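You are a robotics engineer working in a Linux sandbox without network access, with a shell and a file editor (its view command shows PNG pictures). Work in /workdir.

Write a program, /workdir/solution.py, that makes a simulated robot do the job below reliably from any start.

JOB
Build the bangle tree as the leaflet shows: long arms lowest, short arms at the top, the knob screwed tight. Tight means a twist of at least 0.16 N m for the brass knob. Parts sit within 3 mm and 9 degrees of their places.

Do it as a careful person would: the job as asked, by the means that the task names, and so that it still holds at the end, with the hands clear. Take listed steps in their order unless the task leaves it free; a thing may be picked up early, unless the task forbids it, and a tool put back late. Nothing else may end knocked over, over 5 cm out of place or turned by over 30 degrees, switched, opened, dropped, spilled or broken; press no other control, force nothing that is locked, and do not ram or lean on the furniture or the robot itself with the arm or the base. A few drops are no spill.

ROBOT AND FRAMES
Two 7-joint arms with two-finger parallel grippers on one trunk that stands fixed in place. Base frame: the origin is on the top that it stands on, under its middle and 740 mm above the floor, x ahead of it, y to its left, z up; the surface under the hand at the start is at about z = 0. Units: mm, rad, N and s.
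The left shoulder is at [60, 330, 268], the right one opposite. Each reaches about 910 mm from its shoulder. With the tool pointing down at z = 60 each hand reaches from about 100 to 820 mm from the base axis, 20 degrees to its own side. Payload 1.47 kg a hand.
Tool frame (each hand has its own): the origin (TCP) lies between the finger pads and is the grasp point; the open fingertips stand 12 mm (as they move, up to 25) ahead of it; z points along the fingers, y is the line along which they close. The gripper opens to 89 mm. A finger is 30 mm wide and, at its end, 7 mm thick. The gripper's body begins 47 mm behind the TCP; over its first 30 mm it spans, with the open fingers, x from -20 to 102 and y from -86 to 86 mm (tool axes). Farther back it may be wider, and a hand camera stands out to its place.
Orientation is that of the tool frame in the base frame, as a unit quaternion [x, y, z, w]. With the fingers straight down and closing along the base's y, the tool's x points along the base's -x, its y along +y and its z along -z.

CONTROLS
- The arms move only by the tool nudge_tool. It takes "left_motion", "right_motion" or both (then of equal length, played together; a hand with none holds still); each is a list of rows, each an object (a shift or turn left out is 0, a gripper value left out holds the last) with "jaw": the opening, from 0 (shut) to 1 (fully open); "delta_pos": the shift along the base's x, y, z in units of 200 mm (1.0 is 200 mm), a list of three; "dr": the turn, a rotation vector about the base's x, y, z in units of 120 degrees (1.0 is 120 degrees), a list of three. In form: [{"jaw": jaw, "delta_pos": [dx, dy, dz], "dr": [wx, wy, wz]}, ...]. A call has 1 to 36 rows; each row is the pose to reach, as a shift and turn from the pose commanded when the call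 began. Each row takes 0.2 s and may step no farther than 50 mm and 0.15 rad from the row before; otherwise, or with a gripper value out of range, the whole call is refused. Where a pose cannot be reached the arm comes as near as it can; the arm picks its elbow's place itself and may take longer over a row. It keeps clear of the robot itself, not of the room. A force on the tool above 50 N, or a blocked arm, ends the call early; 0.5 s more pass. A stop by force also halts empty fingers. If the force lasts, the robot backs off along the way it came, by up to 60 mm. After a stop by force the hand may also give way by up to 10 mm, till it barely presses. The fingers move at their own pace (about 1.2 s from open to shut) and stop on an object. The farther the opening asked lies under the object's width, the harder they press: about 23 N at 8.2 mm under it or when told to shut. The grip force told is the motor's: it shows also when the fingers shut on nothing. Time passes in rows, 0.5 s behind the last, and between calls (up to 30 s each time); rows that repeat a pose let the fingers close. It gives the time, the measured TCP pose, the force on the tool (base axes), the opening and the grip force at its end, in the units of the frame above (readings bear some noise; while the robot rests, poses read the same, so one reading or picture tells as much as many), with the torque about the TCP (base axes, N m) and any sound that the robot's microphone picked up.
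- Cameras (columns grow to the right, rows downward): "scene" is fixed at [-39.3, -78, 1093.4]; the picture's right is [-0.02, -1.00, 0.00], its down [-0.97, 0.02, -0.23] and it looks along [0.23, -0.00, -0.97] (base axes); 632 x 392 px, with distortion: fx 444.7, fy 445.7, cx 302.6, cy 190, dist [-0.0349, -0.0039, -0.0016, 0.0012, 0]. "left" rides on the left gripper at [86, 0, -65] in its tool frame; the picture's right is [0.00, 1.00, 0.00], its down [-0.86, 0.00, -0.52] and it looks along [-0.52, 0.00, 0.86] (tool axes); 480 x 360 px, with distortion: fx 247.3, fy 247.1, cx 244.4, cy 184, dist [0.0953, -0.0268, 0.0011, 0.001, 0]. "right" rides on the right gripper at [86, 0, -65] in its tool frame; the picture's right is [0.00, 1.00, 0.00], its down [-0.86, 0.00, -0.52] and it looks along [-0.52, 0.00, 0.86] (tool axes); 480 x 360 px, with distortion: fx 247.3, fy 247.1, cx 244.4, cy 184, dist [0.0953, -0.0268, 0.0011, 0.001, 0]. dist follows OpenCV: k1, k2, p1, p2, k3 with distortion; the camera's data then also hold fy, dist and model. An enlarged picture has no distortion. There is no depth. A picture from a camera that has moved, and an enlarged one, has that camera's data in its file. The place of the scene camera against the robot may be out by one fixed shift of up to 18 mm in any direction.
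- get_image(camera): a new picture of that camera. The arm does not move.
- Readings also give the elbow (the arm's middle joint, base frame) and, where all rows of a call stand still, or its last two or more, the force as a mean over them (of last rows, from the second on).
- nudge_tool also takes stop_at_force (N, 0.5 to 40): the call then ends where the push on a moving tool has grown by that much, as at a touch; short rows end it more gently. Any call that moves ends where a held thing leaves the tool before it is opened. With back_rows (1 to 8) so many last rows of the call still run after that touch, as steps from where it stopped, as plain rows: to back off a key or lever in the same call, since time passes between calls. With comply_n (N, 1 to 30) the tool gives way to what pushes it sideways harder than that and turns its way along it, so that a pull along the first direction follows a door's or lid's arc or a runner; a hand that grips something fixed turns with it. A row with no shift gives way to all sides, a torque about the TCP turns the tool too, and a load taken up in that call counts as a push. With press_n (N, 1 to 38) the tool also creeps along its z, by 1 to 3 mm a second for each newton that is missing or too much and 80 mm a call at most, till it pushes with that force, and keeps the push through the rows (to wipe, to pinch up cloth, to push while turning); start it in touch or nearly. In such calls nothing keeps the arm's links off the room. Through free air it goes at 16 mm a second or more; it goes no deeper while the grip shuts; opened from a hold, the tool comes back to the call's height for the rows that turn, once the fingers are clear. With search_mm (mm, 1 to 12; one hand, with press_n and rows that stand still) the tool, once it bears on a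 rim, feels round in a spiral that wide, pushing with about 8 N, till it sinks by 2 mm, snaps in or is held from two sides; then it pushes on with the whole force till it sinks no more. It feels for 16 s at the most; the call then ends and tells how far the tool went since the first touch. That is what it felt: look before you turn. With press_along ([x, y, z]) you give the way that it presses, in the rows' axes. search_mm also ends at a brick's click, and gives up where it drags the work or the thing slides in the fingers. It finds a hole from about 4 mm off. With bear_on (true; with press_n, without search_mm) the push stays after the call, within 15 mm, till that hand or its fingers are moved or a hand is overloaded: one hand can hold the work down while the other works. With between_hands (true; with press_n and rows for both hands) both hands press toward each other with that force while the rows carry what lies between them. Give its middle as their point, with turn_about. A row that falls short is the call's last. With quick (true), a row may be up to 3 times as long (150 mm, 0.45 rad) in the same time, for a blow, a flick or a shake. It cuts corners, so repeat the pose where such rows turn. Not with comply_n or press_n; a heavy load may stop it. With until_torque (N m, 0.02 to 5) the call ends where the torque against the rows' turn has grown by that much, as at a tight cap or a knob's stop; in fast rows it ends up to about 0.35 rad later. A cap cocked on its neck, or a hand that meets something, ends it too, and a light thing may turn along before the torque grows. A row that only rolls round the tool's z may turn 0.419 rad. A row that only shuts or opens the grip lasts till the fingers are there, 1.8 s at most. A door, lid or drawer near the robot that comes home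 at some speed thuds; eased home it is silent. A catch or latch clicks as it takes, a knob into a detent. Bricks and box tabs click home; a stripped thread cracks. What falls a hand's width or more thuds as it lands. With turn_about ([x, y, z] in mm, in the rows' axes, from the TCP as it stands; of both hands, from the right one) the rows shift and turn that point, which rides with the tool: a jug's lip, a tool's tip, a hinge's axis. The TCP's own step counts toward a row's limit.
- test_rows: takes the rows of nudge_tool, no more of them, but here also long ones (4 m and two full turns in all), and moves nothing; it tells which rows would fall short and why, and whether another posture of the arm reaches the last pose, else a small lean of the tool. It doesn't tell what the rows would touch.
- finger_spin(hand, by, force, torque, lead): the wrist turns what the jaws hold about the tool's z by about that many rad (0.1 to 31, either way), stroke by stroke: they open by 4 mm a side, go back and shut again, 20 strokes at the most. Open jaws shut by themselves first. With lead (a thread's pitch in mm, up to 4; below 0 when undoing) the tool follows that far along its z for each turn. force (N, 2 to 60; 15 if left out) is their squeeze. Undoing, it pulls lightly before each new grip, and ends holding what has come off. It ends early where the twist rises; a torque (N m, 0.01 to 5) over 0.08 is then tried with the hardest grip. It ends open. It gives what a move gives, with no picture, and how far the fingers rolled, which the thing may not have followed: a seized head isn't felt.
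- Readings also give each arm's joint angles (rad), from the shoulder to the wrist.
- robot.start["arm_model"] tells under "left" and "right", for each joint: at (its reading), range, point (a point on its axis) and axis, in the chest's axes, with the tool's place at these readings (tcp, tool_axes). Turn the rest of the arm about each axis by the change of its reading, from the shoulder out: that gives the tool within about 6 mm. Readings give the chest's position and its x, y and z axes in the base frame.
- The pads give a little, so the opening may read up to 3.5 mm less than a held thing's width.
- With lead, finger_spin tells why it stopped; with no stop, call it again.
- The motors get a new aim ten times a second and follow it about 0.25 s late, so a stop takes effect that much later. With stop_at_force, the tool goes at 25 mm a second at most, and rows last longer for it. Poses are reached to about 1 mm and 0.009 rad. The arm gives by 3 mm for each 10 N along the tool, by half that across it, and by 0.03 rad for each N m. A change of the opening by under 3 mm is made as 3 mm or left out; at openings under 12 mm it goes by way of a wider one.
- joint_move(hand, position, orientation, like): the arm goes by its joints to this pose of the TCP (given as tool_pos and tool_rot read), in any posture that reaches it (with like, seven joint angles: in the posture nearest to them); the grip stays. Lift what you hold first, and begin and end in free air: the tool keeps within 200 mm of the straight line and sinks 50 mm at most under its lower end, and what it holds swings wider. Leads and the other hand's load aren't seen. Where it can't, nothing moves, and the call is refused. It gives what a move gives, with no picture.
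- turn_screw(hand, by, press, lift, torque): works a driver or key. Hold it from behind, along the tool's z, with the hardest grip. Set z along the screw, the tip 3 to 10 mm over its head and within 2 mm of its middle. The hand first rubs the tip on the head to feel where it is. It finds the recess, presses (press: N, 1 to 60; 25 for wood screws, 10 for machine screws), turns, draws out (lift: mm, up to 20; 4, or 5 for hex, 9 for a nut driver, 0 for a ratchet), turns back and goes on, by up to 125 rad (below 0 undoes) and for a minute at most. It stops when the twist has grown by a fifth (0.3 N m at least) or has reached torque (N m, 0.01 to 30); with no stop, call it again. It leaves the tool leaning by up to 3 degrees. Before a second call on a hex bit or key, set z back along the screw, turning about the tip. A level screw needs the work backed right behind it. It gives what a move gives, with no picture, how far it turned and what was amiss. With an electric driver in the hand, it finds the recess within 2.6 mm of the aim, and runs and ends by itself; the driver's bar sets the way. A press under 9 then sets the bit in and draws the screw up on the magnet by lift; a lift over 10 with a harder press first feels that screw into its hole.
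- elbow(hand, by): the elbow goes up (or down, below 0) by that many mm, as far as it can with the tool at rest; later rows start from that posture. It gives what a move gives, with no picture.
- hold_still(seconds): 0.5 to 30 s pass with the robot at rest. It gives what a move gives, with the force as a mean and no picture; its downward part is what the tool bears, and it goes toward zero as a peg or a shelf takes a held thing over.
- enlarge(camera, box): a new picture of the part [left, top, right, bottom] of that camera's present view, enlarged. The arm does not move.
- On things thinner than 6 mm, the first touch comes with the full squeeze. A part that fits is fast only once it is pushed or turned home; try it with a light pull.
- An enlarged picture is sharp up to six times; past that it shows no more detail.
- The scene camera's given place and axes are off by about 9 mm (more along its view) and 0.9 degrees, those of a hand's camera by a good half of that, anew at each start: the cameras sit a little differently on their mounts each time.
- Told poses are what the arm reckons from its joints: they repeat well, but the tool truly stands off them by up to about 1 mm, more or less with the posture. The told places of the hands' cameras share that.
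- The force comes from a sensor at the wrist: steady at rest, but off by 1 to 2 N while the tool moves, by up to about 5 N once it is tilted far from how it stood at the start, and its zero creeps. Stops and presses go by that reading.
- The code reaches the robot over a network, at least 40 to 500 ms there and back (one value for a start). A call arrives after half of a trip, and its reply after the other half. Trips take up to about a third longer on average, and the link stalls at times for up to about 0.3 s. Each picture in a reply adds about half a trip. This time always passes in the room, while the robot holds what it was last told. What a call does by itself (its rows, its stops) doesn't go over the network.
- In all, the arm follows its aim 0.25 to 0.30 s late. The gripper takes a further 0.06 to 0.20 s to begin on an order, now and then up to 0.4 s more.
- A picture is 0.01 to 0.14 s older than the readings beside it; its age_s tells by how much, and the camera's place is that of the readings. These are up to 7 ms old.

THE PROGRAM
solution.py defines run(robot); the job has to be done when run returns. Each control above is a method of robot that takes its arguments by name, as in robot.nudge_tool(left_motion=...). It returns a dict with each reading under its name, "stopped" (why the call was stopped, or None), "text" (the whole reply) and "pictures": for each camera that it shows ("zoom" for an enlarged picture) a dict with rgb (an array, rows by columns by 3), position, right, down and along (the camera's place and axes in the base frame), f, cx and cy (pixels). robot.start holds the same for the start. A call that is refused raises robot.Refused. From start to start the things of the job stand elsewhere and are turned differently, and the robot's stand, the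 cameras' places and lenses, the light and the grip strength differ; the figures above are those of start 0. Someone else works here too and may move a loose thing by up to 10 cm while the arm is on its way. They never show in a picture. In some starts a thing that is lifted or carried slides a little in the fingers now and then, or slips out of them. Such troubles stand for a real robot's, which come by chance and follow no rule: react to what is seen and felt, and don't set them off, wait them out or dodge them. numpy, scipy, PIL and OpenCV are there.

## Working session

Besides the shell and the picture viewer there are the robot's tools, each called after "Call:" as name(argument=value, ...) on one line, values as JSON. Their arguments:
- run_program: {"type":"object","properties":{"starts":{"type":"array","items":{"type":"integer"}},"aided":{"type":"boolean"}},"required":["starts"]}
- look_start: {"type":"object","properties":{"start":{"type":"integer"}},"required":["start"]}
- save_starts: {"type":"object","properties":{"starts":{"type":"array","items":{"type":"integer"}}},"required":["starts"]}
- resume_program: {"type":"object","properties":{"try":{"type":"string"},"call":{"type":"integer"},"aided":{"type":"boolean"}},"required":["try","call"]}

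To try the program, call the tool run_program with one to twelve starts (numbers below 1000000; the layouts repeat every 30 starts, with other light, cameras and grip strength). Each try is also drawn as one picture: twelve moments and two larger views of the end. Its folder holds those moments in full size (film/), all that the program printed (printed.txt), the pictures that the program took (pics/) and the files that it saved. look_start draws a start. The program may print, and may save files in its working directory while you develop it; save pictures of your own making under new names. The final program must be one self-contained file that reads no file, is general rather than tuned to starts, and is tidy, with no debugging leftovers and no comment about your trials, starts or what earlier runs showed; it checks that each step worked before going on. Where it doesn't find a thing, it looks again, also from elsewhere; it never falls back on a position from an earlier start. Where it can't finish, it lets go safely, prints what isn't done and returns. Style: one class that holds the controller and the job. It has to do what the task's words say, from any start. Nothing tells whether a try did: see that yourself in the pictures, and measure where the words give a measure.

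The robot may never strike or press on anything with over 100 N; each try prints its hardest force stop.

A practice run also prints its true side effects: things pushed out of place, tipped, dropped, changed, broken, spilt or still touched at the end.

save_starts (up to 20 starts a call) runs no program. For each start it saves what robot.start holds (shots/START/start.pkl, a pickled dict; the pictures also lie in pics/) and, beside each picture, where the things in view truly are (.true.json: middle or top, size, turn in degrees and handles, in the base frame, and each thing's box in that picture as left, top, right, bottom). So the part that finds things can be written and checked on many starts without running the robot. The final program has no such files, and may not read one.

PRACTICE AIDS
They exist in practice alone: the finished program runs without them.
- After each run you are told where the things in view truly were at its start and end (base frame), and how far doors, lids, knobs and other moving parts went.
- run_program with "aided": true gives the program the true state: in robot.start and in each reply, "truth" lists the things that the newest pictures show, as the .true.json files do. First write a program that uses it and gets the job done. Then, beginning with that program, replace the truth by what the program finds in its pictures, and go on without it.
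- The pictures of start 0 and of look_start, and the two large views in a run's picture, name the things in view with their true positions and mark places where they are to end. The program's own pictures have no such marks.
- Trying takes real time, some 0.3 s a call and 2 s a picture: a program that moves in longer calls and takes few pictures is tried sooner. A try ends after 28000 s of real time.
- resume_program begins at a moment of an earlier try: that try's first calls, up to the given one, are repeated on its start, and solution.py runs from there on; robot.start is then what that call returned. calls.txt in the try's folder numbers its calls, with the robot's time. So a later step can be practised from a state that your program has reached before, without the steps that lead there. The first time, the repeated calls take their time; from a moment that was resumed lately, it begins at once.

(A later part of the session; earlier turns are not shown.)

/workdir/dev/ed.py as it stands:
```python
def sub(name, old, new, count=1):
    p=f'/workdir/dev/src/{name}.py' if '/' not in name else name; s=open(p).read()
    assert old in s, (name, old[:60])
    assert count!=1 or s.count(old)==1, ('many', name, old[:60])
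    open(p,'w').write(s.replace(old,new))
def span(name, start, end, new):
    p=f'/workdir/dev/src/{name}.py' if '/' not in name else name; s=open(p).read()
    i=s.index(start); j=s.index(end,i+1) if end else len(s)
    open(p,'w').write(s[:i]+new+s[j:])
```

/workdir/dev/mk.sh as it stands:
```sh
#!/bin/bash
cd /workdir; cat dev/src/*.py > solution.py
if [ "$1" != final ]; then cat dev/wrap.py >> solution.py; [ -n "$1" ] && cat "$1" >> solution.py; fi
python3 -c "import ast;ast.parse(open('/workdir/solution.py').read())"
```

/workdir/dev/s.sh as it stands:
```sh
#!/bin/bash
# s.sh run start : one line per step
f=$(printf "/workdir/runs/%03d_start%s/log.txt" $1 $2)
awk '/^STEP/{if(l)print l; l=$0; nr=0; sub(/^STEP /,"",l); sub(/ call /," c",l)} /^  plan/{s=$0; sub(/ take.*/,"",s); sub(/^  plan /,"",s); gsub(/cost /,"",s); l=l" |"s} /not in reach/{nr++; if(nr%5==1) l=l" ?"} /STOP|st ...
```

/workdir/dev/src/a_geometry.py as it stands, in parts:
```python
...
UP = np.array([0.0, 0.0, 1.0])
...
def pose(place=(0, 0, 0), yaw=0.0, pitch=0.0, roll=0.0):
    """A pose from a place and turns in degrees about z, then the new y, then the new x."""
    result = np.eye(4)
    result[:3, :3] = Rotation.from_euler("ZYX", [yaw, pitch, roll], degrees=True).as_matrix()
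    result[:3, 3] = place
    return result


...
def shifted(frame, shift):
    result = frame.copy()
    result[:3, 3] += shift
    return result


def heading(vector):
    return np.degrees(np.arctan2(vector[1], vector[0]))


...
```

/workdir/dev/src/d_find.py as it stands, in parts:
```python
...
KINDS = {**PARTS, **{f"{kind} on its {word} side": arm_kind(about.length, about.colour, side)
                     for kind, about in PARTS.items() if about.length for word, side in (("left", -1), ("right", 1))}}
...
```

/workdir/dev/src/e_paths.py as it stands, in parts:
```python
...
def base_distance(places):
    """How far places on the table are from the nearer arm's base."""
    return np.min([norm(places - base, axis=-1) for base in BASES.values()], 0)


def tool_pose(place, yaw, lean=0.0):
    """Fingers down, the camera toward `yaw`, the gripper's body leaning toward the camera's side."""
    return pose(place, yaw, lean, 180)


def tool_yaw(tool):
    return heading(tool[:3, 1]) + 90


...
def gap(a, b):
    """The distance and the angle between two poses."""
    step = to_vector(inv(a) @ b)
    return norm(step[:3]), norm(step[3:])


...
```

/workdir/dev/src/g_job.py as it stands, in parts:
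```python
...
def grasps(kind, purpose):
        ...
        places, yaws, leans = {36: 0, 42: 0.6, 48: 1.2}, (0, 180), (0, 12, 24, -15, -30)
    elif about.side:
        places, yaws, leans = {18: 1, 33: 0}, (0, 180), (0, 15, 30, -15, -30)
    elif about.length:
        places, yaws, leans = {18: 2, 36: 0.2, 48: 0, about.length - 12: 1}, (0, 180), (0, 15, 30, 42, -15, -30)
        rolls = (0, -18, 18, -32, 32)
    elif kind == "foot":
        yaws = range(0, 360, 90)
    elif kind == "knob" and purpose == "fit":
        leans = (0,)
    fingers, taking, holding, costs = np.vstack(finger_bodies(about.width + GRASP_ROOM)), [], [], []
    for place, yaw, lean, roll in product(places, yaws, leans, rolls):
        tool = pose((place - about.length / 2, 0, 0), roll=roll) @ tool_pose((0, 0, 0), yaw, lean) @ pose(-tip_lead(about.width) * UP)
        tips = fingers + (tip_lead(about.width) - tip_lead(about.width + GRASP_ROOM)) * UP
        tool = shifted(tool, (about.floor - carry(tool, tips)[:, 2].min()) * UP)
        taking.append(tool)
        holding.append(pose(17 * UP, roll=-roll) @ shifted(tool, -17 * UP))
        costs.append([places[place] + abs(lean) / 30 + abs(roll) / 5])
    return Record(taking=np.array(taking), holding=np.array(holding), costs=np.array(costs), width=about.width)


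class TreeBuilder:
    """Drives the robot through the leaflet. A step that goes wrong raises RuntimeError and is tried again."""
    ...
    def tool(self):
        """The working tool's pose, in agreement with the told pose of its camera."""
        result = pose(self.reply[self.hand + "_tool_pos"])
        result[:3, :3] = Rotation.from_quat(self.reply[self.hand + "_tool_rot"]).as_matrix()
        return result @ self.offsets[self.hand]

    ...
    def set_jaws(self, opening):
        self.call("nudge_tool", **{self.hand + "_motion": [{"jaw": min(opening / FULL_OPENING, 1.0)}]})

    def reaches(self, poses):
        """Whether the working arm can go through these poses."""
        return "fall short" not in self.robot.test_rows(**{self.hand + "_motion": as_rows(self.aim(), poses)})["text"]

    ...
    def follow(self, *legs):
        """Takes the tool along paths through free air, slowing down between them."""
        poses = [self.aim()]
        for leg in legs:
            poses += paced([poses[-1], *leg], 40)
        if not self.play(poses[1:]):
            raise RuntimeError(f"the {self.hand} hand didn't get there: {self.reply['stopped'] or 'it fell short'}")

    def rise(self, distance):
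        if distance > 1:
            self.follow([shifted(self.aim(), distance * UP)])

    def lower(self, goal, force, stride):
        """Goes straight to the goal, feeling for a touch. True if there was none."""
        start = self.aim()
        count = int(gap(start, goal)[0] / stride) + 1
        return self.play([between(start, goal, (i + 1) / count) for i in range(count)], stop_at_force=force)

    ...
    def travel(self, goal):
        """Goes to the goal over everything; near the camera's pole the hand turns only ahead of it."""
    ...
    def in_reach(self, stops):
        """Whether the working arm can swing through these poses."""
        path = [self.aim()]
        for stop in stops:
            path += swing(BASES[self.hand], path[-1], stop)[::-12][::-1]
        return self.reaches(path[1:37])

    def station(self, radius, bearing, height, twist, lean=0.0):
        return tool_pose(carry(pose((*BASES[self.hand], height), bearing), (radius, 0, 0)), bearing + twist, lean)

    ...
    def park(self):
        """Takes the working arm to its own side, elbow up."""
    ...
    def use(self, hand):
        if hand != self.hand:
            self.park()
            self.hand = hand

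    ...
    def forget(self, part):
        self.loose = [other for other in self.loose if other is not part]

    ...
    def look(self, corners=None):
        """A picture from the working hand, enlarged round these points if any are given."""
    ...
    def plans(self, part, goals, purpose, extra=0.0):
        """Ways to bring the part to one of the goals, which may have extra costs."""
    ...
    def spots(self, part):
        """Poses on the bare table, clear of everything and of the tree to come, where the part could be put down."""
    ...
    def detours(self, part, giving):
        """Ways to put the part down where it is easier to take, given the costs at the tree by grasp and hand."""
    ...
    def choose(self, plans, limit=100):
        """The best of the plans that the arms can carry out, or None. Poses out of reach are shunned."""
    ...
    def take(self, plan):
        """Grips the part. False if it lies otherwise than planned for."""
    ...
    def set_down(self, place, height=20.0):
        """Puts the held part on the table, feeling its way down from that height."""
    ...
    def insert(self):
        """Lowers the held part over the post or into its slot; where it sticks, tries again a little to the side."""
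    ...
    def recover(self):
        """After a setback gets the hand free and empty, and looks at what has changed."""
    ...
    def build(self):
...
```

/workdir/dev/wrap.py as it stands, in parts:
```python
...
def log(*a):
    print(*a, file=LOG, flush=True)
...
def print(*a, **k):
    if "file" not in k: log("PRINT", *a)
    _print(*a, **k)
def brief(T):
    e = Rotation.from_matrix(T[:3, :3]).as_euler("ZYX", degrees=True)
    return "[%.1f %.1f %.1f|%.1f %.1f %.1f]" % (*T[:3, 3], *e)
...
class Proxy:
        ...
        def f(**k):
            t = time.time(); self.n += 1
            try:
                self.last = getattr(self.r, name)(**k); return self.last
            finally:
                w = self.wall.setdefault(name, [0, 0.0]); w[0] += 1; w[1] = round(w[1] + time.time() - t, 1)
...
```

```bash
cd /workdir && cat > dev/job_mix.py <<'E'
def JOB(d):
    x, y, z = d.robot.start["left_tool_pos"]
    near = lambda *p: norm(np.array([x, y, z]) - p) < 1.5
    if near(462.2, -21.3, 349.0) or near(430.3, 391.8, 292.0): return RIGHTING(d)
    if near(462.3, -17.8, 252.1): return PROBE(d)
    d.build()
def PROBE(d):
    d.use("left"); d.set_jaws(22); d.use("right"); d.set_jaws(18); d.park()
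    d.travel(d.station(380, 10, 300, 0))
    def code(goal):
        back = shifted(goal, 90 * UP - 40 * goal[:3, 2])
        ok = TreeBuilder.in_reach.__get__(Record(hand=d.hand, aim=d.aim, reaches=lambda p: TreeBuilder.reaches(d, p)))([back, goal])
        t = " ".join(d.robot.last["text"].split())
        return "o" if ok else "+" if "another posture" in t else "."
    for yaw, leans in ((0, (20, 32, 45, 55)), (180, (-45, -66)), (20, (32, 45))):
        for lean in leans:
            for roll in (0, 15, 30):
                row = ""
                for x in (85, 95, 100, 105, 110, 120):
                    goal = pose((x, -254, 4 + 15 * abs(np.sin(np.radians(lean)))), roll=-roll) @ tool_pose((0, 0, 0), yaw, lean) @ pose(-24 * UP)
                    row += code(goal)
                log("yaw", yaw, "lean", lean, "roll", roll, row)
def RIGHTING(d):
    def fallen(): return [p for p in d.loose if KINDS[p.kind].side]
    def attempt(f):
        try: f(); return True
        except RuntimeError as e:
            print("Setback:", e)
            try: d.recover()
            except RuntimeError as e: print("Setback:", e)
    attempt(d.advance)
    def pick(name): return min([p for p in d.loose if p.kind == name], key=lambda p: abs(base_distance(p.frame[:2, 3]) - 400))
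    def rolled():
        part = pick("medium arm"); log("STEP rolled")
        plan = d.choose([p for p in d.plans(part, d.spots(part), "move") if abs(p.taking[2, 1]) > 0.45])
        if plan and d.take(plan):
            d.rise(30); d.look(); d.set_down(plan.goal); d.recover()
            print("rolled:", [(p.kind, int(gap(p.frame, plan.goal)[0])) for p in d.loose if gap(p.frame, plan.goal)[0] < 40])
    attempt(rolled)
    def topple(name, side):
        log("STEP topple", name)
        part = pick(name)
        plan = d.choose([p for p in d.plans(part, d.spots(part), "move") if p.taking[2, 2] < -0.99])
        if not plan or not d.take(plan): return
        d.set_down(plan.goal); d.set_jaws(0)
        yaw = tool_yaw(d.tool()) - heading(part.frame[:, 0]); L = KINDS[name].length
        at = lambda y, z: part.frame @ tool_pose((L / 2 - 12, y * side, z + 24), yaw)
        d.follow([at(-18, 45)], [at(-18, 20)]); d.lower(at(20, 20), 8, 3); d.rise(40)
        d.forget(part); d.recover(); print("toppled:", [(p.kind, brief(p.frame)) for p in fallen()])
    def right():
        part = fallen()[0]; log("STEP right", part.kind)
        plan = d.choose(d.detours(part, 0))
        if not plan: raise RuntimeError("no plan")
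        if d.take(plan):
            d.rise(30); d.look(); d.set_down(plan.goal); d.look(); d.recover()
            print(plan.purpose, "->", [(p.kind, int(gap(p.frame, plan.goal)[0])) for p in d.loose if gap(p.frame, plan.goal)[0] < 40])
    for name, side in (("long arm", 1), ("short arm", -1), ("medium arm", -1), ("short arm", 1)):
        attempt(lambda: topple(name, side))
        for _ in range(3):
            if fallen(): attempt(right)
E
python3 - <<'E'
import sys; sys.path.insert(0,'/workdir/dev')
from ed import *
sub('g_job','''    elif kind == "knob" and purpose == "fit":
        leans = (0,)
''','''    elif kind == "knob" and purpose == "fit":
        leans = (0,)
    elif purpose == "move":
        leans += (50, -40)
''')
E
dev/mk.sh dev/job_mix.py
```

```text
(no output)
```

Call:
run_program(starts=[16,4,28,2,1,18,19,5,6,29,3,9])

```text
start 16: the program ran to its end; ended at 1520 s after 1144 calls; force stops 0; side effects: none; picture: runs/027_start16/film.png
truly, at the start (base frame, mm): marble foot middle [361.0, -140.0, 98.0], turned 174.0 degrees; pin dish middle [403.0, -356.0, 20.0], turned 65.0 degrees; pale hub middle [178.0, -139.0, 11.0], turned -76.0 degrees; long arm middle [457.0, 29.0, 14.0], turned -79.0 degrees; long arm middle [421.0, 112.0, 14.0], turned 0.0 degrees; long arm middle [495.0, 156.0, 14.0], turned -4.0 degrees; long arm middle [420.0, 197.0, 14.0], turned 1.0 degrees; spool middle [348.0, 7.0, 16.0], turned -12.0 degrees; dark hub middle [198.0, -242.0, 11.0], turned -57.0 degrees; medium arm middle [355.0, 287.0, 14.0], turned 98.0 degrees; medium arm middle [559.0, 254.0, 14.0], turned 65.0 degrees; medium arm middle [236.0, 45.0, 14.0], turned 1.0 degrees; medium arm middle [139.0, -4.0, 14.0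], turned -5.0 degrees; spool middle [91.0, -238.0, 16.0], turned -80.0 degrees; pale hub middle [267.0, -439.0, 11.0], turned 107.0 degrees; short arm middle [285.0, 125.0, 14.0], turned 36.0 degrees
truly, at the end (base frame, mm): marble foot middle [360.0, -140.0, 98.0], turned 173.0 degrees; pin dish middle [359.0, -140.0, 36.0], turned 59.0 degrees; pale hub middle [360.0, -140.0, 175.0], turned 173.0 degrees; long arm middle [423.0, -147.0, 73.0], turned -7.0 degrees; long arm middle [368.0, -77.0, 73.0], turned 83.0 degrees; long arm middle [298.0, -132.0, 73.0], turned 173.0 degrees; long arm middle [352.0, -202.0, 73.0], turned -97.0 degrees; spool middle [359.0, -140.0, 94.0], turned -117.0 degrees; dark hub middle [360.0, -140.0, 121.0], turned -52.0 degrees; medium arm middle [318.0, -173.0, 127.0], turned -142.0 degrees; medium arm middle [393.0, -183.0, 127.0], turned -52.0 degrees; medium arm middle [403.0, -108.0, 127.0], turned 38.0 degrees; medium arm middle [328.0, -98.0, 127.0], turned 128.0 degrees; spool middle [361.0, -140.0, 148.0], turned -163.0 degrees; pale hub middle [360.0, -140.0, 67.0], turned 173.0 degrees; short arm middle [366.0, -96.0, 181.0], turned 83.0 degrees
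Setback: the fingers missed the pale hub
Setback: the right hand didn't get there: stopped in row 6 (right hand): the held thing left the tool; the commanded pose is now the measured one
Setback: the left hand would fall short
The tree is built and its knob is tight.

start 4: the program ran to its end; ended at 1794 s after 1112 calls; force stops 0; side effects: none; picture: runs/027_start4/film.png
truly, at the start (base frame, mm): marble foot middle [277.0, 30.0, 98.0], turned -3.0 degrees; pin dish middle [397.0, -138.0, 20.0], turned -177.0 degrees; pale hub middle [121.0, 89.0, 11.0], turned -85.0 degrees; long arm middle [429.0, 175.0, 14.0], turned -102.0 degrees; long arm middle [322.0, 211.0, 14.0], turned 1.0 degrees; long arm middle [404.0, 293.0, 14.0], turned -7.0 degrees; long arm middle [355.0, 344.0, 14.0], turned -174.0 degrees; spool middle [417.0, -22.0, 16.0], turned 145.0 degrees; dark hub middle [454.0, -271.0, 11.0], turned -180.0 degrees; medium arm middle [488.0, 360.0, 14.0], turned 29.0 degrees; medium arm middle [503.0, 469.0, 14.0], turned 17.0 degrees; medium arm middle [119.0, 193.0, 14.0], turned -13.0 degrees; medium arm middle [196.0, 263.0, 14.0], turned 176.0 degrees; spool middle [218.0, -191.0, 16.0], turned -51.0 degrees; pale hub middle [245.0, -332.0, 11.0], turned -59.0 degrees; short arm middle [166.0, 322.0, 14.0], turned 34.0 degrees
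truly, at the end (base frame, mm): marble foot middle [277.0, 30.0, 98.0], turned -4.0 degrees; pin dish middle [278.0, 29.0, 36.0], turned 139.0 degrees; pale hub middle [277.0, 30.0, 175.0], turned -3.0 degrees; long arm middle [273.0, -33.0, 73.0], turned -94.0 degrees; long arm middle [340.0, 26.0, 73.0], turned -4.0 degrees; long arm middle [281.0, 93.0, 73.0], turned 86.0 degrees; long arm middle [214.0, 35.0, 73.0], turned 176.0 degrees; spool middle [277.0, 29.0, 94.0], turned -174.0 degrees; dark hub middle [277.0, 30.0, 121.0], turned -137.0 degrees; medium arm middle [237.0, -7.0, 127.0], turned -137.0 degrees; medium arm middle [313.0, -10.0, 127.0], turned -47.0 degrees; medium arm middle [316.0, 66.0, 127.0], turned 43.0 degrees; medium arm middle [240.0, 69.0, 127.0], turned 133.0 degrees; spool middle [277.0, 30.0, 148.0], turned -54.0 degrees; pale hub middle [277.0, 30.0, 67.0], turned -4.0 degrees; short arm middle [274.0, -15.0, 181.0], turned -93.0 degrees
Setback: the dish isn't where it was
Setback: the long arm has shifted in the fingers
The tree is built and its knob is tight.

start 28: the program ran to its end; ended at 2603 s after 1952 calls; force stops 0; side effects: none; picture: runs/027_start28/film.png
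truly, at the start (base frame, mm): marble foot middle [276.0, -40.0, 98.0], turned -26.0 degrees; pin dish middle [330.0, -320.0, 20.0], turned 180.0 degrees; pale hub middle [91.0, -224.0, 11.0], turned -153.0 degrees; long arm middle [403.0, 115.0, 14.0], turned 0.0 degrees; long arm middle [371.0, 159.0, 14.0], turned -2.0 degrees; long arm middle [403.0, 206.0, 14.0], turned -1.0 degrees; long arm middle [433.0, 241.0, 14.0], turned -3.0 degrees; spool middle [449.0, 58.0, 16.0], turned 60.0 degrees; dark hub middle [434.0, -67.0, 11.0], turned -111.0 degrees; medium arm middle [320.0, 271.0, 14.0], turned 177.0 degrees; medium arm middle [547.0, 324.0, 14.0], turned 75.0 degrees; medium arm middle [284.0, 96.0, 14.0], turned 15.0 degrees; medium arm middle [178.0, 105.0, 14.0], turned 30.0 degrees; spool middle [544.0, -325.0, 16.0], turned 91.0 degrees; pale hub middle [297.0, -431.0, 11.0], turned 4.0 degrees; short arm middle [150.0, 170.0, 14.0], turned -9.0 degrees
truly, at the end (base frame, mm): marble foot middle [276.0, -40.0, 98.0], turned -26.0 degrees; pin dish middle [276.0, -40.0, 36.0], turned -117.0 degrees; pale hub middle [276.0, -40.0, 175.0], turned 154.0 degrees; long arm middle [305.0, 17.0, 73.0], turned 63.0 degrees; long arm middle [220.0, -11.0, 73.0], turned 153.0 degrees; long arm middle [247.0, -96.0, 73.0], turned -117.0 degrees; long arm middle [332.0, -68.0, 73.0], turned -27.0 degrees; spool middle [275.0, -39.0, 94.0], turned 134.0 degrees; dark hub middle [276.0, -40.0, 121.0], turned 109.0 degrees; medium arm middle [259.0, 11.0, 127.0], turned 109.0 degrees; medium arm middle [294.0, -91.0, 127.0], turned -71.0 degrees; medium arm middle [226.0, -58.0, 127.0], turned -161.0 degrees; medium arm middle [327.0, -23.0, 127.0],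 turned 19.0 degrees; spool middle [276.0, -40.0, 148.0], turned 172.0 degrees; pale hub middle [276.0, -39.0, 67.0], turned 63.0 degrees; short arm middle [236.0, -20.0, 181.0], turned 154.0 degrees
Setback: the right hand didn't get there: stopped in row 8 (right hand): the held thing left the tool; the commanded pose is now the measured one
Setback: the left hand didn't get there: stopped in row 12 (left hand): the held thing left the tool; the commanded pose is now the measured one
Setback: the knob isn't where it was
Setback: the knob isn't where it was
Setback: the knob isn't where it was
Setback: the knob isn't where it was
Setback: the knob isn't where it was
Setback: the knob isn't where it was
Setback: the knob isn't where it was
Setback: the knob isn't where it was
Setback: the knob isn't where it was
Setback: the knob isn't where it was
Setback: the knob isn't where it was
Setback: the knob isn't where it was
Setback: the knob isn't where it was
Not done; not on the tree: knob

start 2: the program ran to its end; ended at 1516 s after 1149 calls; force stops 0; side effects: none; picture: runs/027_start2/film.png
truly, at the start (base frame, mm): marble foot middle [280.0, -95.0, 98.0], turned -90.0 degrees; pin dish middle [371.0, -268.0, 20.0], turned -109.0 degrees; pale hub middle [150.0, -133.0, 11.0], turned 165.0 degrees; long arm middle [355.0, 59.0, 14.0], turned 5.0 degrees; long arm middle [337.0, 99.0, 14.0], turned -5.0 degrees; long arm middle [322.0, 200.0, 14.0], turned -10.0 degrees; long arm middle [463.0, 224.0, 14.0], turned 152.0 degrees; spool middle [412.0, -76.0, 16.0], turned 65.0 degrees; dark hub middle [481.0, -458.0, 11.0], turned -97.0 degrees; medium arm middle [472.0, 150.0, 14.0], turned -2.0 degrees; medium arm middle [304.0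, 305.0, 14.0], turned 43.0 degrees; medium arm middle [364.0, 15.0, 14.0], turned 3.0 degrees; medium arm middle [141.0, 89.0, 14.0], turned -10.0 degrees; spool middle [199.0, -229.0, 16.0], turned 62.0 degrees; pale hub middle [317.0, -487.0, 11.0], turned 26.0 degrees; short arm middle [143.0, 153.0, 14.0], turned -14.0 degrees
truly, at the end (base frame, mm): marble foot middle [310.0, -142.0, 98.0], turned -87.0 degrees; pin dish middle [310.0, -142.0, 36.0], turned -33.0 degrees; pale hub middle [310.0, -142.0, 175.0], turned -177.0 degrees; long arm middle [315.0, -205.0, 73.0], turned -87.0 degrees; long arm middle [307.0, -79.0, 73.0], turned 93.0 degrees; long arm middle [374.0, -139.0, 73.0], turned 3.0 degrees; long arm middle [248.0, -146.0, 73.0], turned -177.0 degrees; spool middle [311.0, -142.0, 94.0], turned -20.0 degrees; dark hub middle [311.0, -142.0, 121.0], turned -129.0 degrees; medium arm middle [352.0, -176.0, 127.0], turned -39.0 degrees; medium arm middle [269.0, -108.0, 127.0], turned 141.0 degrees; medium arm middle [277.0, -184.0, 127.0], turned -129.0 degrees; medium arm middle [344.0, -101.0, 127.0], turned 51.0 degrees; spool middle [310.0, -142.0, 148.0], turned -10.0 degrees; pale hub middle [311.0, -142.0, 67.0], turned 93.0 degrees; short arm middle [312.0, -186.0, 181.0], turned -87.0 degrees
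Setback: the right hand didn't get there: it fell short
The tree is built and its knob is tight.

start 1: the program ran to its end; ended at 1448 s after 917 calls; force stops 0; side effects: none; picture: runs/027_start1/film.png
truly, at the start (base frame, mm): marble foot middle [339.0, -46.0, 98.0], turned -92.0 degrees; pin dish middle [434.0, -198.0, 20.0], turned 87.0 degrees; pale hub middle [177.0, -35.0, 11.0], turned -22.0 degrees; long arm middle [386.0, 106.0, 14.0], turned 161.0 degrees; long arm middle [393.0, 185.0, 14.0], turned 5.0 degrees; long arm middle [268.0, 127.0, 14.0], turned -92.0 degrees; long arm middle [422.0, 227.0, 14.0], turned 2.0 degrees; spool middle [220.0, -170.0, 16.0], turned 104.0 degrees; dark hub middle [490.0, -394.0, 11.0], turned -82.0 degrees; medium arm middle [474.0, 291.0, 14.0], turned 15.0 degrees; medium arm middle [490.0, 348.0, 14.0], turned -163.0 degrees; medium arm middle [166.0, 61.0, 14.0], turned 144.0 degrees; medium arm middle [34.0, 100.0, 14.0], turned 103.0 degrees; spool middle [300.0, -315.0, 16.0], turned -16.0 degrees; pale hub middle [306.0, -408.0, 11.0], turned -104.0 degrees; short arm middle [313.0, 256.0, 14.0], turned -27.0 degrees
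truly, at the end (base frame, mm): marble foot middle [339.0, -46.0, 98.0], turned -92.0 degrees; pin dish middle [339.0, -45.0, 36.0], turned 101.0 degrees; pale hub middle [177.0, -35.0, 11.0], turned -22.0 degrees; long arm middle [342.0, 18.0, 73.0], turned 88.0 degrees; long arm middle [402.0, -47.0, 73.0], turned -2.0 degrees; long arm middle [276.0, -43.0, 73.0], turned 178.0 degrees; long arm middle [337.0, -108.0, 73.0], turned -92.0 degrees; dark hub middle [339.0, -46.0, 121.0], turned 43.0 degrees; medium arm middle [376.0, -85.0, 127.0], turned -47.0 degrees; medium arm middle [379.0, -9.0, 127.0], turned 43.0 degrees; medium arm middle [302.0, -7.0, 127.0], turned 133.0 degrees; medium arm middle [34.0, 100.0, 14.0], turned 103.0 degrees; spool middle [339.0, -45.0, 94.0], turned -18.0 degrees; pale hub middle [339.0, -45.0, 67.0], turned -2.0 degrees; short arm middle [313.0, 256.0, 14.0], turned -27.0 degrees; short arm middle [183.0, 141.0, 14.0], turned -9.0 degrees
Setback: the medium arm isn't where it was
Setback: the medium arm isn't where it was
Setback: the medium arm isn't where it was
Setback: there is no way past the camera's pole
Setback: no way was found to bring a medium arm to its place
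Setback: no way was found to bring a medium arm to its place
Setback: no way was found to bring a medium arm to its place
Setback: no way was found to bring a medium arm to its place
Setback: no way was found to bring a medium arm to its place
Setback: no way was found to bring a medium arm to its place
Setback: no way was found to bring a medium arm to its place
Setback: no way was found to bring a medium arm to its place
Setback: no way was found to bring a medium arm to its place
Setback: no way was found to bring a medium arm to its place
Not done; not on the tree: medium arm, spool, pale hub, short arm, short arm, short arm, short arm, knob

start 18: the program ran to its end; ended at 2312 s after 1527 calls; force stops 0; side effects: none; picture: runs/027_start18/film.png
truly, at the start (base frame, mm): marble foot middle [365.0, -281.0, 98.0], turned 112.0 degrees; pin dish middle [335.0, -478.0, 20.0], turned 88.0 degrees; pale hub middle [148.0, -175.0, 11.0], turned 126.0 degrees; long arm middle [413.0, -106.0, 14.0], turned 40.0 degrees; long arm middle [378.0, -31.0, 14.0], turned 3.0 degrees; long arm middle [419.0, 14.0, 14.0], turned -1.0 degrees; long arm middle [421.0, 50.0, 14.0], turned 0.0 degrees; spool middle [148.0, -555.0, 16.0], turned 84.0 degrees; medium arm middle [481.0, 92.0, 14.0], turned 176.0 degrees; medium arm middle [310.0, 119.0, 14.0], turned 118.0 degrees; medium arm middle [255.0, -101.0, 14.0], turned 59.0 degrees; medium arm middle [81.0, -67.0, 14.0], turned 74.0 degrees; spool middle [253.0, -597.0, 16.0], turned -115.0 degrees; pale hub middle [482.0, -536.0, 11.0], turned 118.0 degrees; short arm middle [317.0, 13.0, 14.0], turned -6.0 degrees; short arm middle [203.0, 24.0, 14.0], turned -35.0 degrees
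truly, at the end (base frame, mm): marble foot middle [369.0, -270.0, 98.0], turned 154.0 degrees; pin dish middle [369.0, -270.0, 36.0], turned 152.0 degrees; pale hub middle [369.0, -270.0, 175.0], turned 65.0 degrees; long arm middle [395.0, -212.0, 73.0], turned 66.0 degrees; long arm middle [427.0, -296.0, 73.0], turned -24.0 degrees; long arm middle [312.0, -244.0, 73.0], turned 155.0 degrees; long arm middle [344.0, -328.0, 73.0], turned -114.0 degrees; spool middle [369.0, -269.0, 148.0], turned 150.0 degrees; dark hub middle [369.0, -270.0, 121.0], turned -70.0 degrees; medium arm middle [387.0, -320.0, 127.0], turned -70.0 degrees; medium arm middle [318.0, -288.0, 127.0], turned -160.0 degrees; medium arm middle [419.0, -252.0, 127.0], turned 20.0 degrees; medium arm middle [351.0, -219.0, 127.0], turned 110.0 degrees; spool middle [369.0, -270.0, 94.0], turned -45.0 degrees; pale hub middle [369.0, -270.0, 67.0], turned -114.0 degrees; short arm middle [409.0, -288.0, 181.0], turned -25.0 degrees
Setback: the knob isn't where it was
Setback: the right hand would fall short
Setback: the right hand would fall short
Setback: the right hand would fall short
Setback: the right hand would fall short
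Setback: the left hand would fall short
Setback: the tree isn't where it was
Setback: the tree isn't where it was
The tree is built and its knob is tight.

start 19: the program ran to its end; ended at 2023 s after 1644 calls; force stops 0; side effects: none; picture: runs/027_start19/film.png
truly, at the start (base frame, mm): marble foot middle [355.0, -328.0, 98.0], turned -14.0 degrees; pin dish middle [431.0, -503.0, 20.0], turned -89.0 degrees; long arm middle [229.0, -195.0, 14.0], turned 2.0 degrees; long arm middle [369.0, -162.0, 14.0], turned -5.0 degrees; long arm middle [440.0, -94.0, 14.0], turned 7.0 degrees; long arm middle [358.0, -50.0, 14.0], turned 5.0 degrees; spool middle [420.0, -610.0, 16.0], turned -15.0 degrees; dark hub middle [300.0, -533.0, 11.0], turned -111.0 degrees; medium arm middle [479.0, 5.0, 14.0], turned 1.0 degrees; medium arm middle [341.0, 55.0, 14.0], turned 78.0 degrees; medium arm middle [186.0, -265.0, 14.0], turned 159.0 degrees; medium arm middle [228.0, -143.0, 14.0], turned 15.0 degrees; spool middle [226.0, -703.0, 16.0], turned -59.0 degrees; short arm middle [39.0, -171.0, 14.0], turned 38.0 degrees; short arm middle [91.0, -58.0, 14.0], turned -36.0 degrees; short arm middle [262.0, 10.0, 14.0], turned 16.0 degrees
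truly, at the end (base frame, mm): marble foot middle [354.0, -329.0, 98.0], turned 31.0 degrees; pin dish middle [354.0, -330.0, 36.0], turned 84.0 degrees; pale hub middle [382.0, -621.0, 14.0], turned -96.0 degrees; long arm middle [301.0, -364.0, 73.0], turned -147.0 degrees; long arm middle [407.0, -295.0, 73.0], turned 33.0 degrees; long arm middle [389.0, -382.0, 73.0], turned -57.0 degrees; long arm middle [320.0, -276.0, 73.0], turned 123.0 degrees; spool middle [355.0, -329.0, 148.0], turned -45.0 degrees; dark hub middle [355.0, -329.0, 121.0], turned -104.0 degrees; medium arm middle [407.0, -342.0, 127.0], turned -14.0 degrees; medium arm middle [303.0, -316.0, 127.0], turned 166.0 degrees; medium arm middle [341.0, -381.0, 127.0], turned -104.0 degrees; medium arm middle [368.0, -277.0, 127.0], turned 76.0 degrees; spool middle [355.0, -330.0, 94.0], turned -21.0 degrees; pale hub middle [354.0, -329.0, 67.0], turned -147.0 degrees; short arm middle [357.0, -517.0, 14.0], turned -52.0 degrees
Setback: the dish isn't where it was
Setback: the dish has shifted in the fingers
Setback: the right hand would fall short
Setback: the dish isn't where it was
Setback: the dish isn't where it was
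Setback: the dish isn't where it was
Setback: the short arm isn't in its place
Setback: the short arm isn't in its place
Setback: the foot isn't where it was
Setback: the foot isn't where it was
Setback: the foot isn't where it was
Setback: the foot isn't where it was
Setback: the foot isn't where it was
Setback: the foot isn't where it was
Setback: the foot isn't where it was
Setback: the foot isn't where it was
Setback: the foot isn't where it was
Setback: the foot isn't where it was
Setback: the foot isn't where it was
Setback: the foot isn't where it was
Setback: the foot isn't where it was
Not done; not on the tree: short arm, short arm, short arm, knob

start 5: the program ran to its end; ended at 1656 s after 1296 calls; force stops 0; side effects: none; picture: runs/027_start5/film.png
truly, at the start (base frame, mm): marble foot middle [275.0, -52.0, 98.0], turned 89.0 degrees; pin dish middle [428.0, -72.0, 20.0], turned 179.0 degrees; pale hub middle [124.0, 38.0, 11.0], turned 74.0 degrees; long arm middle [334.0, 131.0, 14.0], turned 124.0 degrees; long arm middle [415.0, 52.0, 14.0], turned -98.0 degrees; long arm middle [446.0, 217.0, 14.0], turned -37.0 degrees; long arm middle [321.0, 254.0, 14.0], turned -5.0 degrees; spool middle [175.0, -195.0, 16.0], turned 8.0 degrees; dark hub middle [431.0, -343.0, 11.0], turned 132.0 degrees; medium arm middle [337.0, 318.0, 14.0], turned 27.0 degrees; medium arm middle [445.0, 409.0, 14.0], turned -19.0 degrees; medium arm middle [145.0, 160.0, 14.0], turned -3.0 degrees; medium arm middle [237.0, 156.0, 14.0], turned 131.0 degrees; spool middle [265.0, -393.0, 16.0], turned -176.0 degrees; pale hub middle [270.0, -306.0, 11.0], turned -104.0 degrees; short arm middle [194.0, 242.0, 14.0], turned -28.0 degrees
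truly, at the end (base frame, mm): marble foot middle [276.0, -51.0, 98.0], turned 89.0 degrees; pin dish middle [275.0, -51.0, 36.0], turned 109.0 degrees; pale hub middle [276.0, -52.0, 175.0], turned 89.0 degrees; long arm middle [278.0, 12.0, 73.0], turned 88.0 degrees; long arm middle [339.0, -53.0, 73.0], turned -2.0 degrees; long arm middle [213.0, -49.0, 73.0], turned 178.0 degrees; long arm middle [274.0, -114.0, 73.0], turned -92.0 degrees; spool middle [276.0, -51.0, 94.0], turned -22.0 degrees; dark hub middle [276.0, -52.0, 121.0], turned 134.0 degrees; medium arm middle [314.0, -14.0, 127.0], turned 44.0 degrees; medium arm middle [314.0, -90.0, 127.0], turned -46.0 degrees; medium arm middle [238.0, -14.0, 127.0], turned 134.0 degrees; medium arm middle [238.0, -89.0, 127.0], turned -136.0 degrees; spool middle [276.0, -51.0, 148.0], turned 138.0 degrees; pale hub middle [276.0, -51.0, 67.0], turned -92.0 degrees; short arm middle [277.0, -7.0, 181.0], turned 89.0 degrees
The tree is built and its knob is tight.

start 6: the program ran to its end; ended at 1460 s after 1157 calls; force stops 0; side effects: none; picture: runs/027_start6/film.png
truly, at the start (base frame, mm): marble foot middle [331.0, -56.0, 98.0], turned -92.0 degrees; pin dish middle [446.0, -209.0, 20.0], turned 0.0 degrees; pale hub middle [308.0, -419.0, 11.0], turned 145.0 degrees; long arm middle [302.0, 72.0, 14.0], turned -159.0 degrees; long arm middle [246.0, 148.0, 14.0], turned -10.0 degrees; long arm middle [402.0, 196.0, 14.0], turned -20.0 degrees; long arm middle [378.0, 255.0, 14.0], turned -2.0 degrees; spool middle [452.0, 1.0, 16.0], turned 91.0 degrees; dark hub middle [292.0, -209.0, 11.0], turned 28.0 degrees; medium arm middle [399.0, 295.0, 14.0], turned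 1.0 degrees; medium arm middle [346.0, 353.0, 14.0], turned 22.0 degrees; medium arm middle [166.0, 40.0, 14.0], turned -130.0 degrees; medium arm middle [90.0, 161.0, 14.0], turned -129.0 degrees; spool middle [193.0, -320.0, 16.0], turned -113.0 degrees; pale hub middle [127.0, -88.0, 11.0], turned 53.0 degrees; short arm middle [226.0, 203.0, 14.0], turned 172.0 degrees
truly, at the end (base frame, mm): marble foot middle [331.0, -56.0, 98.0], turned -92.0 degrees; pin dish middle [331.0, -57.0, 36.0], turned 157.0 degrees; pale hub middle [331.0, -56.0, 67.0], turned 178.0 degrees; long arm middle [268.0, -54.0, 73.0], turned 178.0 degrees; long arm middle [395.0, -58.0, 73.0], turned -2.0 degrees; long arm middle [333.0, 7.0, 73.0], turned 88.0 degrees; long arm middle [330.0, -119.0, 73.0], turned -92.0 degrees; spool middle [331.0, -56.0, 94.0], turned -10.0 degrees; dark hub middle [331.0, -56.0, 121.0], turned 133.0 degrees; medium arm middle [367.0, -96.0, 127.0], turned -47.0 degrees; medium arm middle [370.0, -20.0, 127.0], turned 43.0 degrees; medium arm middle [291.0, -93.0, 127.0], turned -137.0 degrees; medium arm middle [294.0, -17.0, 127.0], turned 133.0 degrees; spool middle [331.0, -56.0, 148.0], turned -101.0 degrees; pale hub middle [331.0, -57.0, 175.0], turned -2.0 degrees; short arm middle [333.0, -12.0, 181.0], turned 88.0 degrees
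The tree is built and its knob is tight.

start 29: the program ran to its end; ended at 713 s after 530 calls; force stops 0; side effects: none; picture: runs/027_start29/film.png
truly, at the start (base frame, mm): marble foot middle [427.0, 92.0, 98.0], turned 1.0 degrees; pin dish middle [440.0, -145.0, 20.0], turned 90.0 degrees; pale hub middle [263.0, 72.0, 11.0], turned 35.0 degrees; long arm middle [443.0, 208.0, 14.0], turned 7.0 degrees; long arm middle [426.0, 261.0, 14.0], turned -10.0 degrees; long arm middle [466.0, 328.0, 14.0], turned 17.0 degrees; long arm middle [335.0, 308.0, 14.0], turned -175.0 degrees; spool middle [220.0, -103.0, 16.0], turned 74.0 degrees; dark hub middle [184.0, -200.0, 11.0], turned 55.0 degrees; medium arm middle [355.0, 368.0, 14.0], turned 12.0 degrees; medium arm middle [473.0, 479.0, 14.0], turned -87.0 degrees; medium arm middle [306.0, 173.0, 14.0], turned -108.0 degrees; medium arm middle [173.0, 232.0, 14.0], turned -152.0 degrees; spool middle [180.0, -28.0, 16.0], turned 88.0 degrees; pale hub middle [289.0, -305.0, 11.0], turned 156.0 degrees; short arm middle [180.0, 300.0, 14.0], turned -17.0 degrees
truly, at the end (base frame, mm): marble foot middle [427.0, 92.0, 98.0], turned 1.0 degrees; pin dish middle [440.0, -145.0, 20.0], turned 90.0 degrees; pale hub middle [263.0, 72.0, 11.0], turned 35.0 degrees; long arm middle [584.0, -297.0, 14.0], turned -40.0 degrees; long arm middle [426.0, 261.0, 14.0], turned -10.0 degrees; long arm middle [466.0, 328.0, 14.0], turned 17.0 degrees; long arm middle [335.0, 308.0, 14.0], turned -175.0 degrees; spool middle [220.0, -103.0, 16.0], turned 74.0 degrees; dark hub middle [184.0, -200.0, 11.0], turned 55.0 degrees; medium arm middle [355.0, 368.0, 14.0], turned 12.0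 degrees; medium arm middle [501.0, 523.0, 14.0], turned 140.0 degrees; medium arm middle [306.0, 173.0, 14.0], turned -108.0 degrees; medium arm middle [173.0, 232.0, 14.0], turned -152.0 degrees; spool middle [180.0, -28.0, 16.0], turned 88.0 degrees; pale hub middle [289.0, -305.0, 11.0], turned 156.0 degrees; short arm middle [180.0, 300.0, 14.0], turned -17.0 degrees
toppled: [('long arm on its left side', '[340.8 -51.8 0.0|-175.2 0.0 0.0]')]
move -> [('long arm on its left side', 0)]
Setback: the fingers met something at the long arm on its left side
toppled: [('long arm on its left side', '[339.4 -39.8 0.0|-175.5 0.0 0.0]'), ('short arm on its right side', '[472.1 -43.3 0.0|77.9 0.0 0.0]')]
move -> [('long arm on its left side', 1)]
right -> [('long arm', 5)]
move -> [('short arm on its right side', 0)]
toppled: [('medium arm on its right side', '[331.0 -8.4 0.0|141.6 0.0 0.0]'), ('short arm on its right side', '[422.0 -40.6 0.0|32.9 0.0 0.0]')]
right -> [('medium arm', 3)]
Setback: the left hand would fall short

start 3: the program ran to its end; ended at 700 s after 505 calls; force stops 0; side effects: none; picture: runs/027_start3/film.png
truly, at the start (base frame, mm): marble foot middle [230.0, -365.0, 98.0], turned -63.0 degrees; pin dish middle [370.0, -614.0, 20.0], turned 102.0 degrees; pale hub middle [47.0, -553.0, 11.0], turned -175.0 degrees; long arm middle [361.0, -372.0, 14.0], turned 82.0 degrees; long arm middle [306.0, -201.0, 14.0], turned -1.0 degrees; long arm middle [282.0, -146.0, 14.0], turned -177.0 degrees; long arm middle [512.0, -108.0, 14.0], turned -19.0 degrees; spool middle [404.0, -483.0, 16.0], turned -83.0 degrees; dark hub middle [192.0, -540.0, 11.0], turned -34.0 degrees; medium arm middle [354.0, -102.0, 14.0],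 turned -8.0 degrees; medium arm middle [343.0, -28.0, 14.0], turned 92.0 degrees; spool middle [144.0, -731.0, 16.0], turned 86.0 degrees; pale hub middle [343.0, -752.0, 11.0], turned 62.0 degrees; short arm middle [243.0, -100.0, 14.0], turned 19.0 degrees; short arm middle [127.0, -13.0, 14.0], turned -5.0 degrees; short arm middle [255.0, 19.0, 14.0], turned -33.0 degrees
truly, at the end (base frame, mm): marble foot middle [230.0, -365.0, 98.0], turned -63.0 degrees; pin dish middle [370.0, -614.0, 20.0], turned 102.0 degrees; pale hub middle [47.0, -553.0, 11.0], turned -175.0 degrees; long arm middle [564.0, 41.0, 14.0], turned -55.0 degrees; long arm middle [306.0, -201.0, 14.0], turned -1.0 degrees; long arm middle [282.0, -146.0, 14.0], turned -177.0 degrees; long arm middle [512.0, -108.0, 14.0], turned -19.0 degrees; spool middle [404.0, -483.0, 16.0], turned -83.0 degrees; dark hub middle [192.0, -540.0, 11.0], turned -34.0 degrees; medium arm middle [354.0, -102.0, 14.0], turned -8.0 degrees; medium arm middle [239.0, -643.0, 14.0], turned -45.0 degrees; medium arm middle [160.0, -237.0, 14.0], turned 3.0 degrees; medium arm middle [157.0, -195.0, 14.0], turned 1.0 degrees; spool middle [144.0, -731.0, 16.0], turned 86.0 degrees; pale hub middle [343.0, -752.0, 11.0], turned 62.0 degrees; short arm middle [107.0, -128.0, 14.0], turned 154.0 degrees
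toppled: [('long arm on its left side', '[248.7 -634.8 0.0|-55.1 0.0 0.0]')]
right -> [('long arm', 4)]
toppled: [('short arm on its right side', '[231.5 -650.8 0.0|-27.3 0.0 0.0]')]
Setback: the right hand didn't get there: stopped in row 14 (right hand): the arm was blocked (forearm on something outside); the commanded pose is now the measured one
toppled: [('medium arm on its right side', '[231.5 -721.2 0.0|-89.0 0.0 0.0]')]
Setback: the right hand would fall short
toppled: [('short arm on its left side', '[369.5 -393.1 0.0|-57.6 0.0 0.0]')]
move -> [('short arm on its left side', 1)]
right -> [('short arm', 2)]

start 9: the program ran to its end; ended at 39 s after 154 calls; force stops 0; side effects: none; picture: runs/027_start9/film.png
truly, at the start (base frame, mm): marble foot middle [217.0, -345.0, 98.0], turned 15.0 degrees; pin dish middle [383.0, -537.0, 20.0], turned -132.0 degrees; pale hub middle [428.0, -343.0, 11.0], turned 177.0 degrees; long arm middle [397.0, -163.0, 14.0], turned -23.0 degrees; long arm middle [343.0, -263.0, 14.0], turned -87.0 degrees; long arm middle [357.0, -94.0, 14.0], turned 4.0 degrees; long arm middle [430.0, -45.0, 14.0], turned -2.0 degrees; spool middle [233.0, -498.0, 16.0], turned -78.0 degrees; dark hub middle [154.0, -510.0, 11.0], turned 105.0 degrees; medium arm middle [453.0, 18.0, 14.0], turned 15.0 degrees; medium arm middle [377.0, 41.0, 14.0], turned 75.0 degrees; medium arm middle [61.0, -256.0, 14.0], turned -178.0 degrees; medium arm middle [99.0, -214.0, 14.0], turned 3.0 degrees; short arm middle [169.0, -127.0, 14.0], turned 35.0 degrees; short arm middle [146.0, -56.0, 14.0], turned -15.0 degrees; short arm middle [174.0, 5.0, 14.0], turned -172.0 degrees
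truly, at the end (base frame, mm): marble foot middle [217.0, -345.0, 98.0], turned 15.0 degrees; pin dish middle [383.0, -537.0, 20.0], turned -132.0 degrees; pale hub middle [428.0, -343.0, 11.0], turned 177.0 degrees; long arm middle [397.0, -163.0, 14.0], turned -23.0 degrees; long arm middle [343.0, -263.0, 14.0], turned -87.0 degrees; long arm middle [357.0, -94.0, 14.0], turned 4.0 degrees; long arm middle [430.0, -45.0, 14.0], turned -2.0 degrees; spool middle [233.0, -498.0, 16.0], turned -78.0 degrees; dark hub middle [154.0, -510.0, 11.0], turned 105.0 degrees; medium arm middle [453.0, 18.0, 14.0], turned 15.0 degrees; medium arm middle [377.0, 41.0, 14.0], turned 75.0 degrees; spool middle [429.0, -671.0, 16.0], turned 7.0 degrees; pale hub middle [214.0, -660.0, 11.0], turned -111.0 degrees; short arm middle [169.0, -127.0, 14.0], turned 35.0 degrees; short arm middle [146.0, -56.0, 14.0], turned -15.0 degrees; short arm middle [174.0, 5.0, 14.0], turned -172.0 degrees
```

```bash
cd /workdir; dev/s.sh 27 28 | tail -22 | cut -c1-200; grep -h "^wall" runs/027_start*/log.txt | cut -c1-260; grep "^yaw" runs/027_start9/log.txt
```

```text
12 spool t 960.7 c709 |spool right fit 8.1 s
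13 pale hub t 1028.2 c753 |pale hub right fit 3.8 s
14 short arm t 1073.5 c794 |short arm left fit 2.8
15 short arm t 1131.3 c844 |short arm left fit 2.6 s
16 short arm t 1186.6 c896 ? |short arm left fit 4.5 s
17 short arm t 1240.6 c941 |short arm left move 8.4
17 short arm t 1282.7 c959 |short arm left fit 1.4
17 short arm t 1287.0 c965 |short arm left fit 1.6
18 knob t 1335.7 c1012 |knob left fit 2.7 s s !!the left hand didn't get there: stopped in row 12 (left hand): the held thing left the tool; the commanded pose is now the
18 knob t 1453.2 c1100 |knob right fit 4.5 !!the knob isn't where it was
18 knob t 1550.1 c1169 |knob right fit 4.8 !!the knob isn't where it was
18 knob t 1643.9 c1238 |knob right fit 5.9 !!the knob isn't where it was
18 knob t 1745.2 c1307 ? ? ? ? |knob right move 6.4 !!the knob isn't where it was
18 knob t 1861.8 c1415 |knob right move 6.7 !!the knob isn't where it was
18 knob t 1935.0 c1464 ? |knob right move 6.2 !!the knob isn't where it was
18 knob t 2041.5 c1542 |knob right move 6.7 !!the knob isn't where it was
18 knob t 2112.6 c1591 |knob right fit 6.1 !!the knob isn't where it was
18 knob t 2233.8 c1680 |knob left fit 5.5 !!the knob isn't where it was
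18 knob t 2312.1 c1741 |knob left fit 5.6 !!the knob isn't where it was
18 knob t 2360.3 c1777 |knob left fit 5.9 !!the knob isn't where it was
18 knob t 2406.2 c1813 |knob left fit 5.7 !!the knob isn't where it was
18 knob t 2580.6 c1939 |knob right fit 7.3 !!the knob isn't where it was !!Not done; not on the tree: knob
wall 2401 cpu 321 {'test_rows': [342, 439.3], 'nudge_tool': [287, 838.5], 'joint_move': [14, 33.8], 'hold_still': [137, 223.5], 'enlarge': [137, 182.3]}
wall 3017 cpu 241 {'test_rows': [415, 332.6], 'nudge_tool': [420, 1169.3], 'joint_move': [10, 31.1], 'hold_still': [148, 256.3], 'enlarge': [148, 172.0], 'finger_spin': [3, 447.3]}
wall 4147 cpu 322 {'test_rows': [589, 551.4], 'nudge_tool': [547, 1681.1], 'joint_move': [8, 30.0], 'hold_still': [190, 361.6], 'enlarge': [190, 258.9], 'finger_spin': [3, 588.1]}
wall 3405 cpu 284 {'test_rows': [587, 441.4], 'nudge_tool': [582, 1697.7], 'joint_move': [5, 16.5], 'hold_still': [235, 342.3], 'enlarge': [235, 289.0]}
wall 3011 cpu 270 {'test_rows': [431, 409.1], 'nudge_tool': [427, 1140.8], 'joint_move': [10, 36.0], 'hold_still': [139, 227.8], 'enlarge': [139, 152.7], 'finger_spin': [3, 400.2]}
wall 4353 cpu 387 {'test_rows': [675, 723.6], 'nudge_tool': [622, 1907.9], 'joint_move': [13, 54.2], 'hold_still': [321, 506.0], 'enlarge': [321, 377.6]}
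wall 1463 cpu 218 {'test_rows': [190, 215.8], 'nudge_tool': [182, 480.4], 'joint_move': [4, 13.3], 'hold_still': [77, 80.5], 'enlarge': [77, 85.4]}
wall 1451 cpu 203 {'test_rows': [190, 219.7], 'nudge_tool': [175, 489.5], 'joint_move': [2, 5.1], 'hold_still': [69, 81.4], 'enlarge': [69, 83.5]}
wall 3338 cpu 223 {'test_rows': [400, 429.5], 'nudge_tool': [414, 1288.3], 'joint_move': [9, 35.0], 'hold_still': [143, 303.2], 'enlarge': [143, 212.1], 'finger_spin': [3, 509.6]}
wall 3427 cpu 230 {'test_rows': [500, 423.8], 'nudge_tool': [508, 1416.0], 'joint_move': [11, 35.6], 'hold_still': [137, 234.8], 'enlarge': [137, 172.5], 'finger_spin': [3, 551.4]}
wall 2779 cpu 235 {'test_rows': [424, 288.2], 'nudge_tool': [447, 1198.0], 'joint_move': [9, 28.1], 'hold_still': [137, 209.7], 'enlarge': [137, 158.2], 'finger_spin': [3, 354.8]}
wall 193 cpu 2 {'test_rows': [147, 167.2], 'nudge_tool': [5, 14.0], 'joint_move': [2, 9.2]}
yaw 0 lean 20 roll 0 ......
yaw 0 lean 20 roll 15 .....o
yaw 0 lean 20 roll 30 ...+oo
yaw 0 lean 32 roll 0 .....o
yaw 0 lean 32 roll 15 .....o
yaw 0 lean 32 roll 30 ...ooo
yaw 0 lean 45 roll 0 .....o
yaw 0 lean 45 roll 15 .....o
yaw 0 lean 45 roll 30 ...+oo
yaw 0 lean 55 roll 0 ....+o
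yaw 0 lean 55 roll 15 ....oo
yaw 0 lean 55 roll 30 ...+oo
yaw 180 lean -45 roll 0 .....o
yaw 180 lean -45 roll 15 ....oo
yaw 180 lean -45 roll 30 ...+oo
yaw 180 lean -66 roll 0 .....o
yaw 180 lean -66 roll 15 ....oo
yaw 180 lean -66 roll 30 ...+oo
yaw 20 lean 32 roll 0 ....+o
yaw 20 lean 32 roll 15 ..+++o
yaw 20 lean 32 roll 30 .++ooo
yaw 20 lean 45 roll 0 ...++o
yaw 20 lean 45 roll 15 ...+oo
yaw 20 lean 45 roll 30 ..oooo
```

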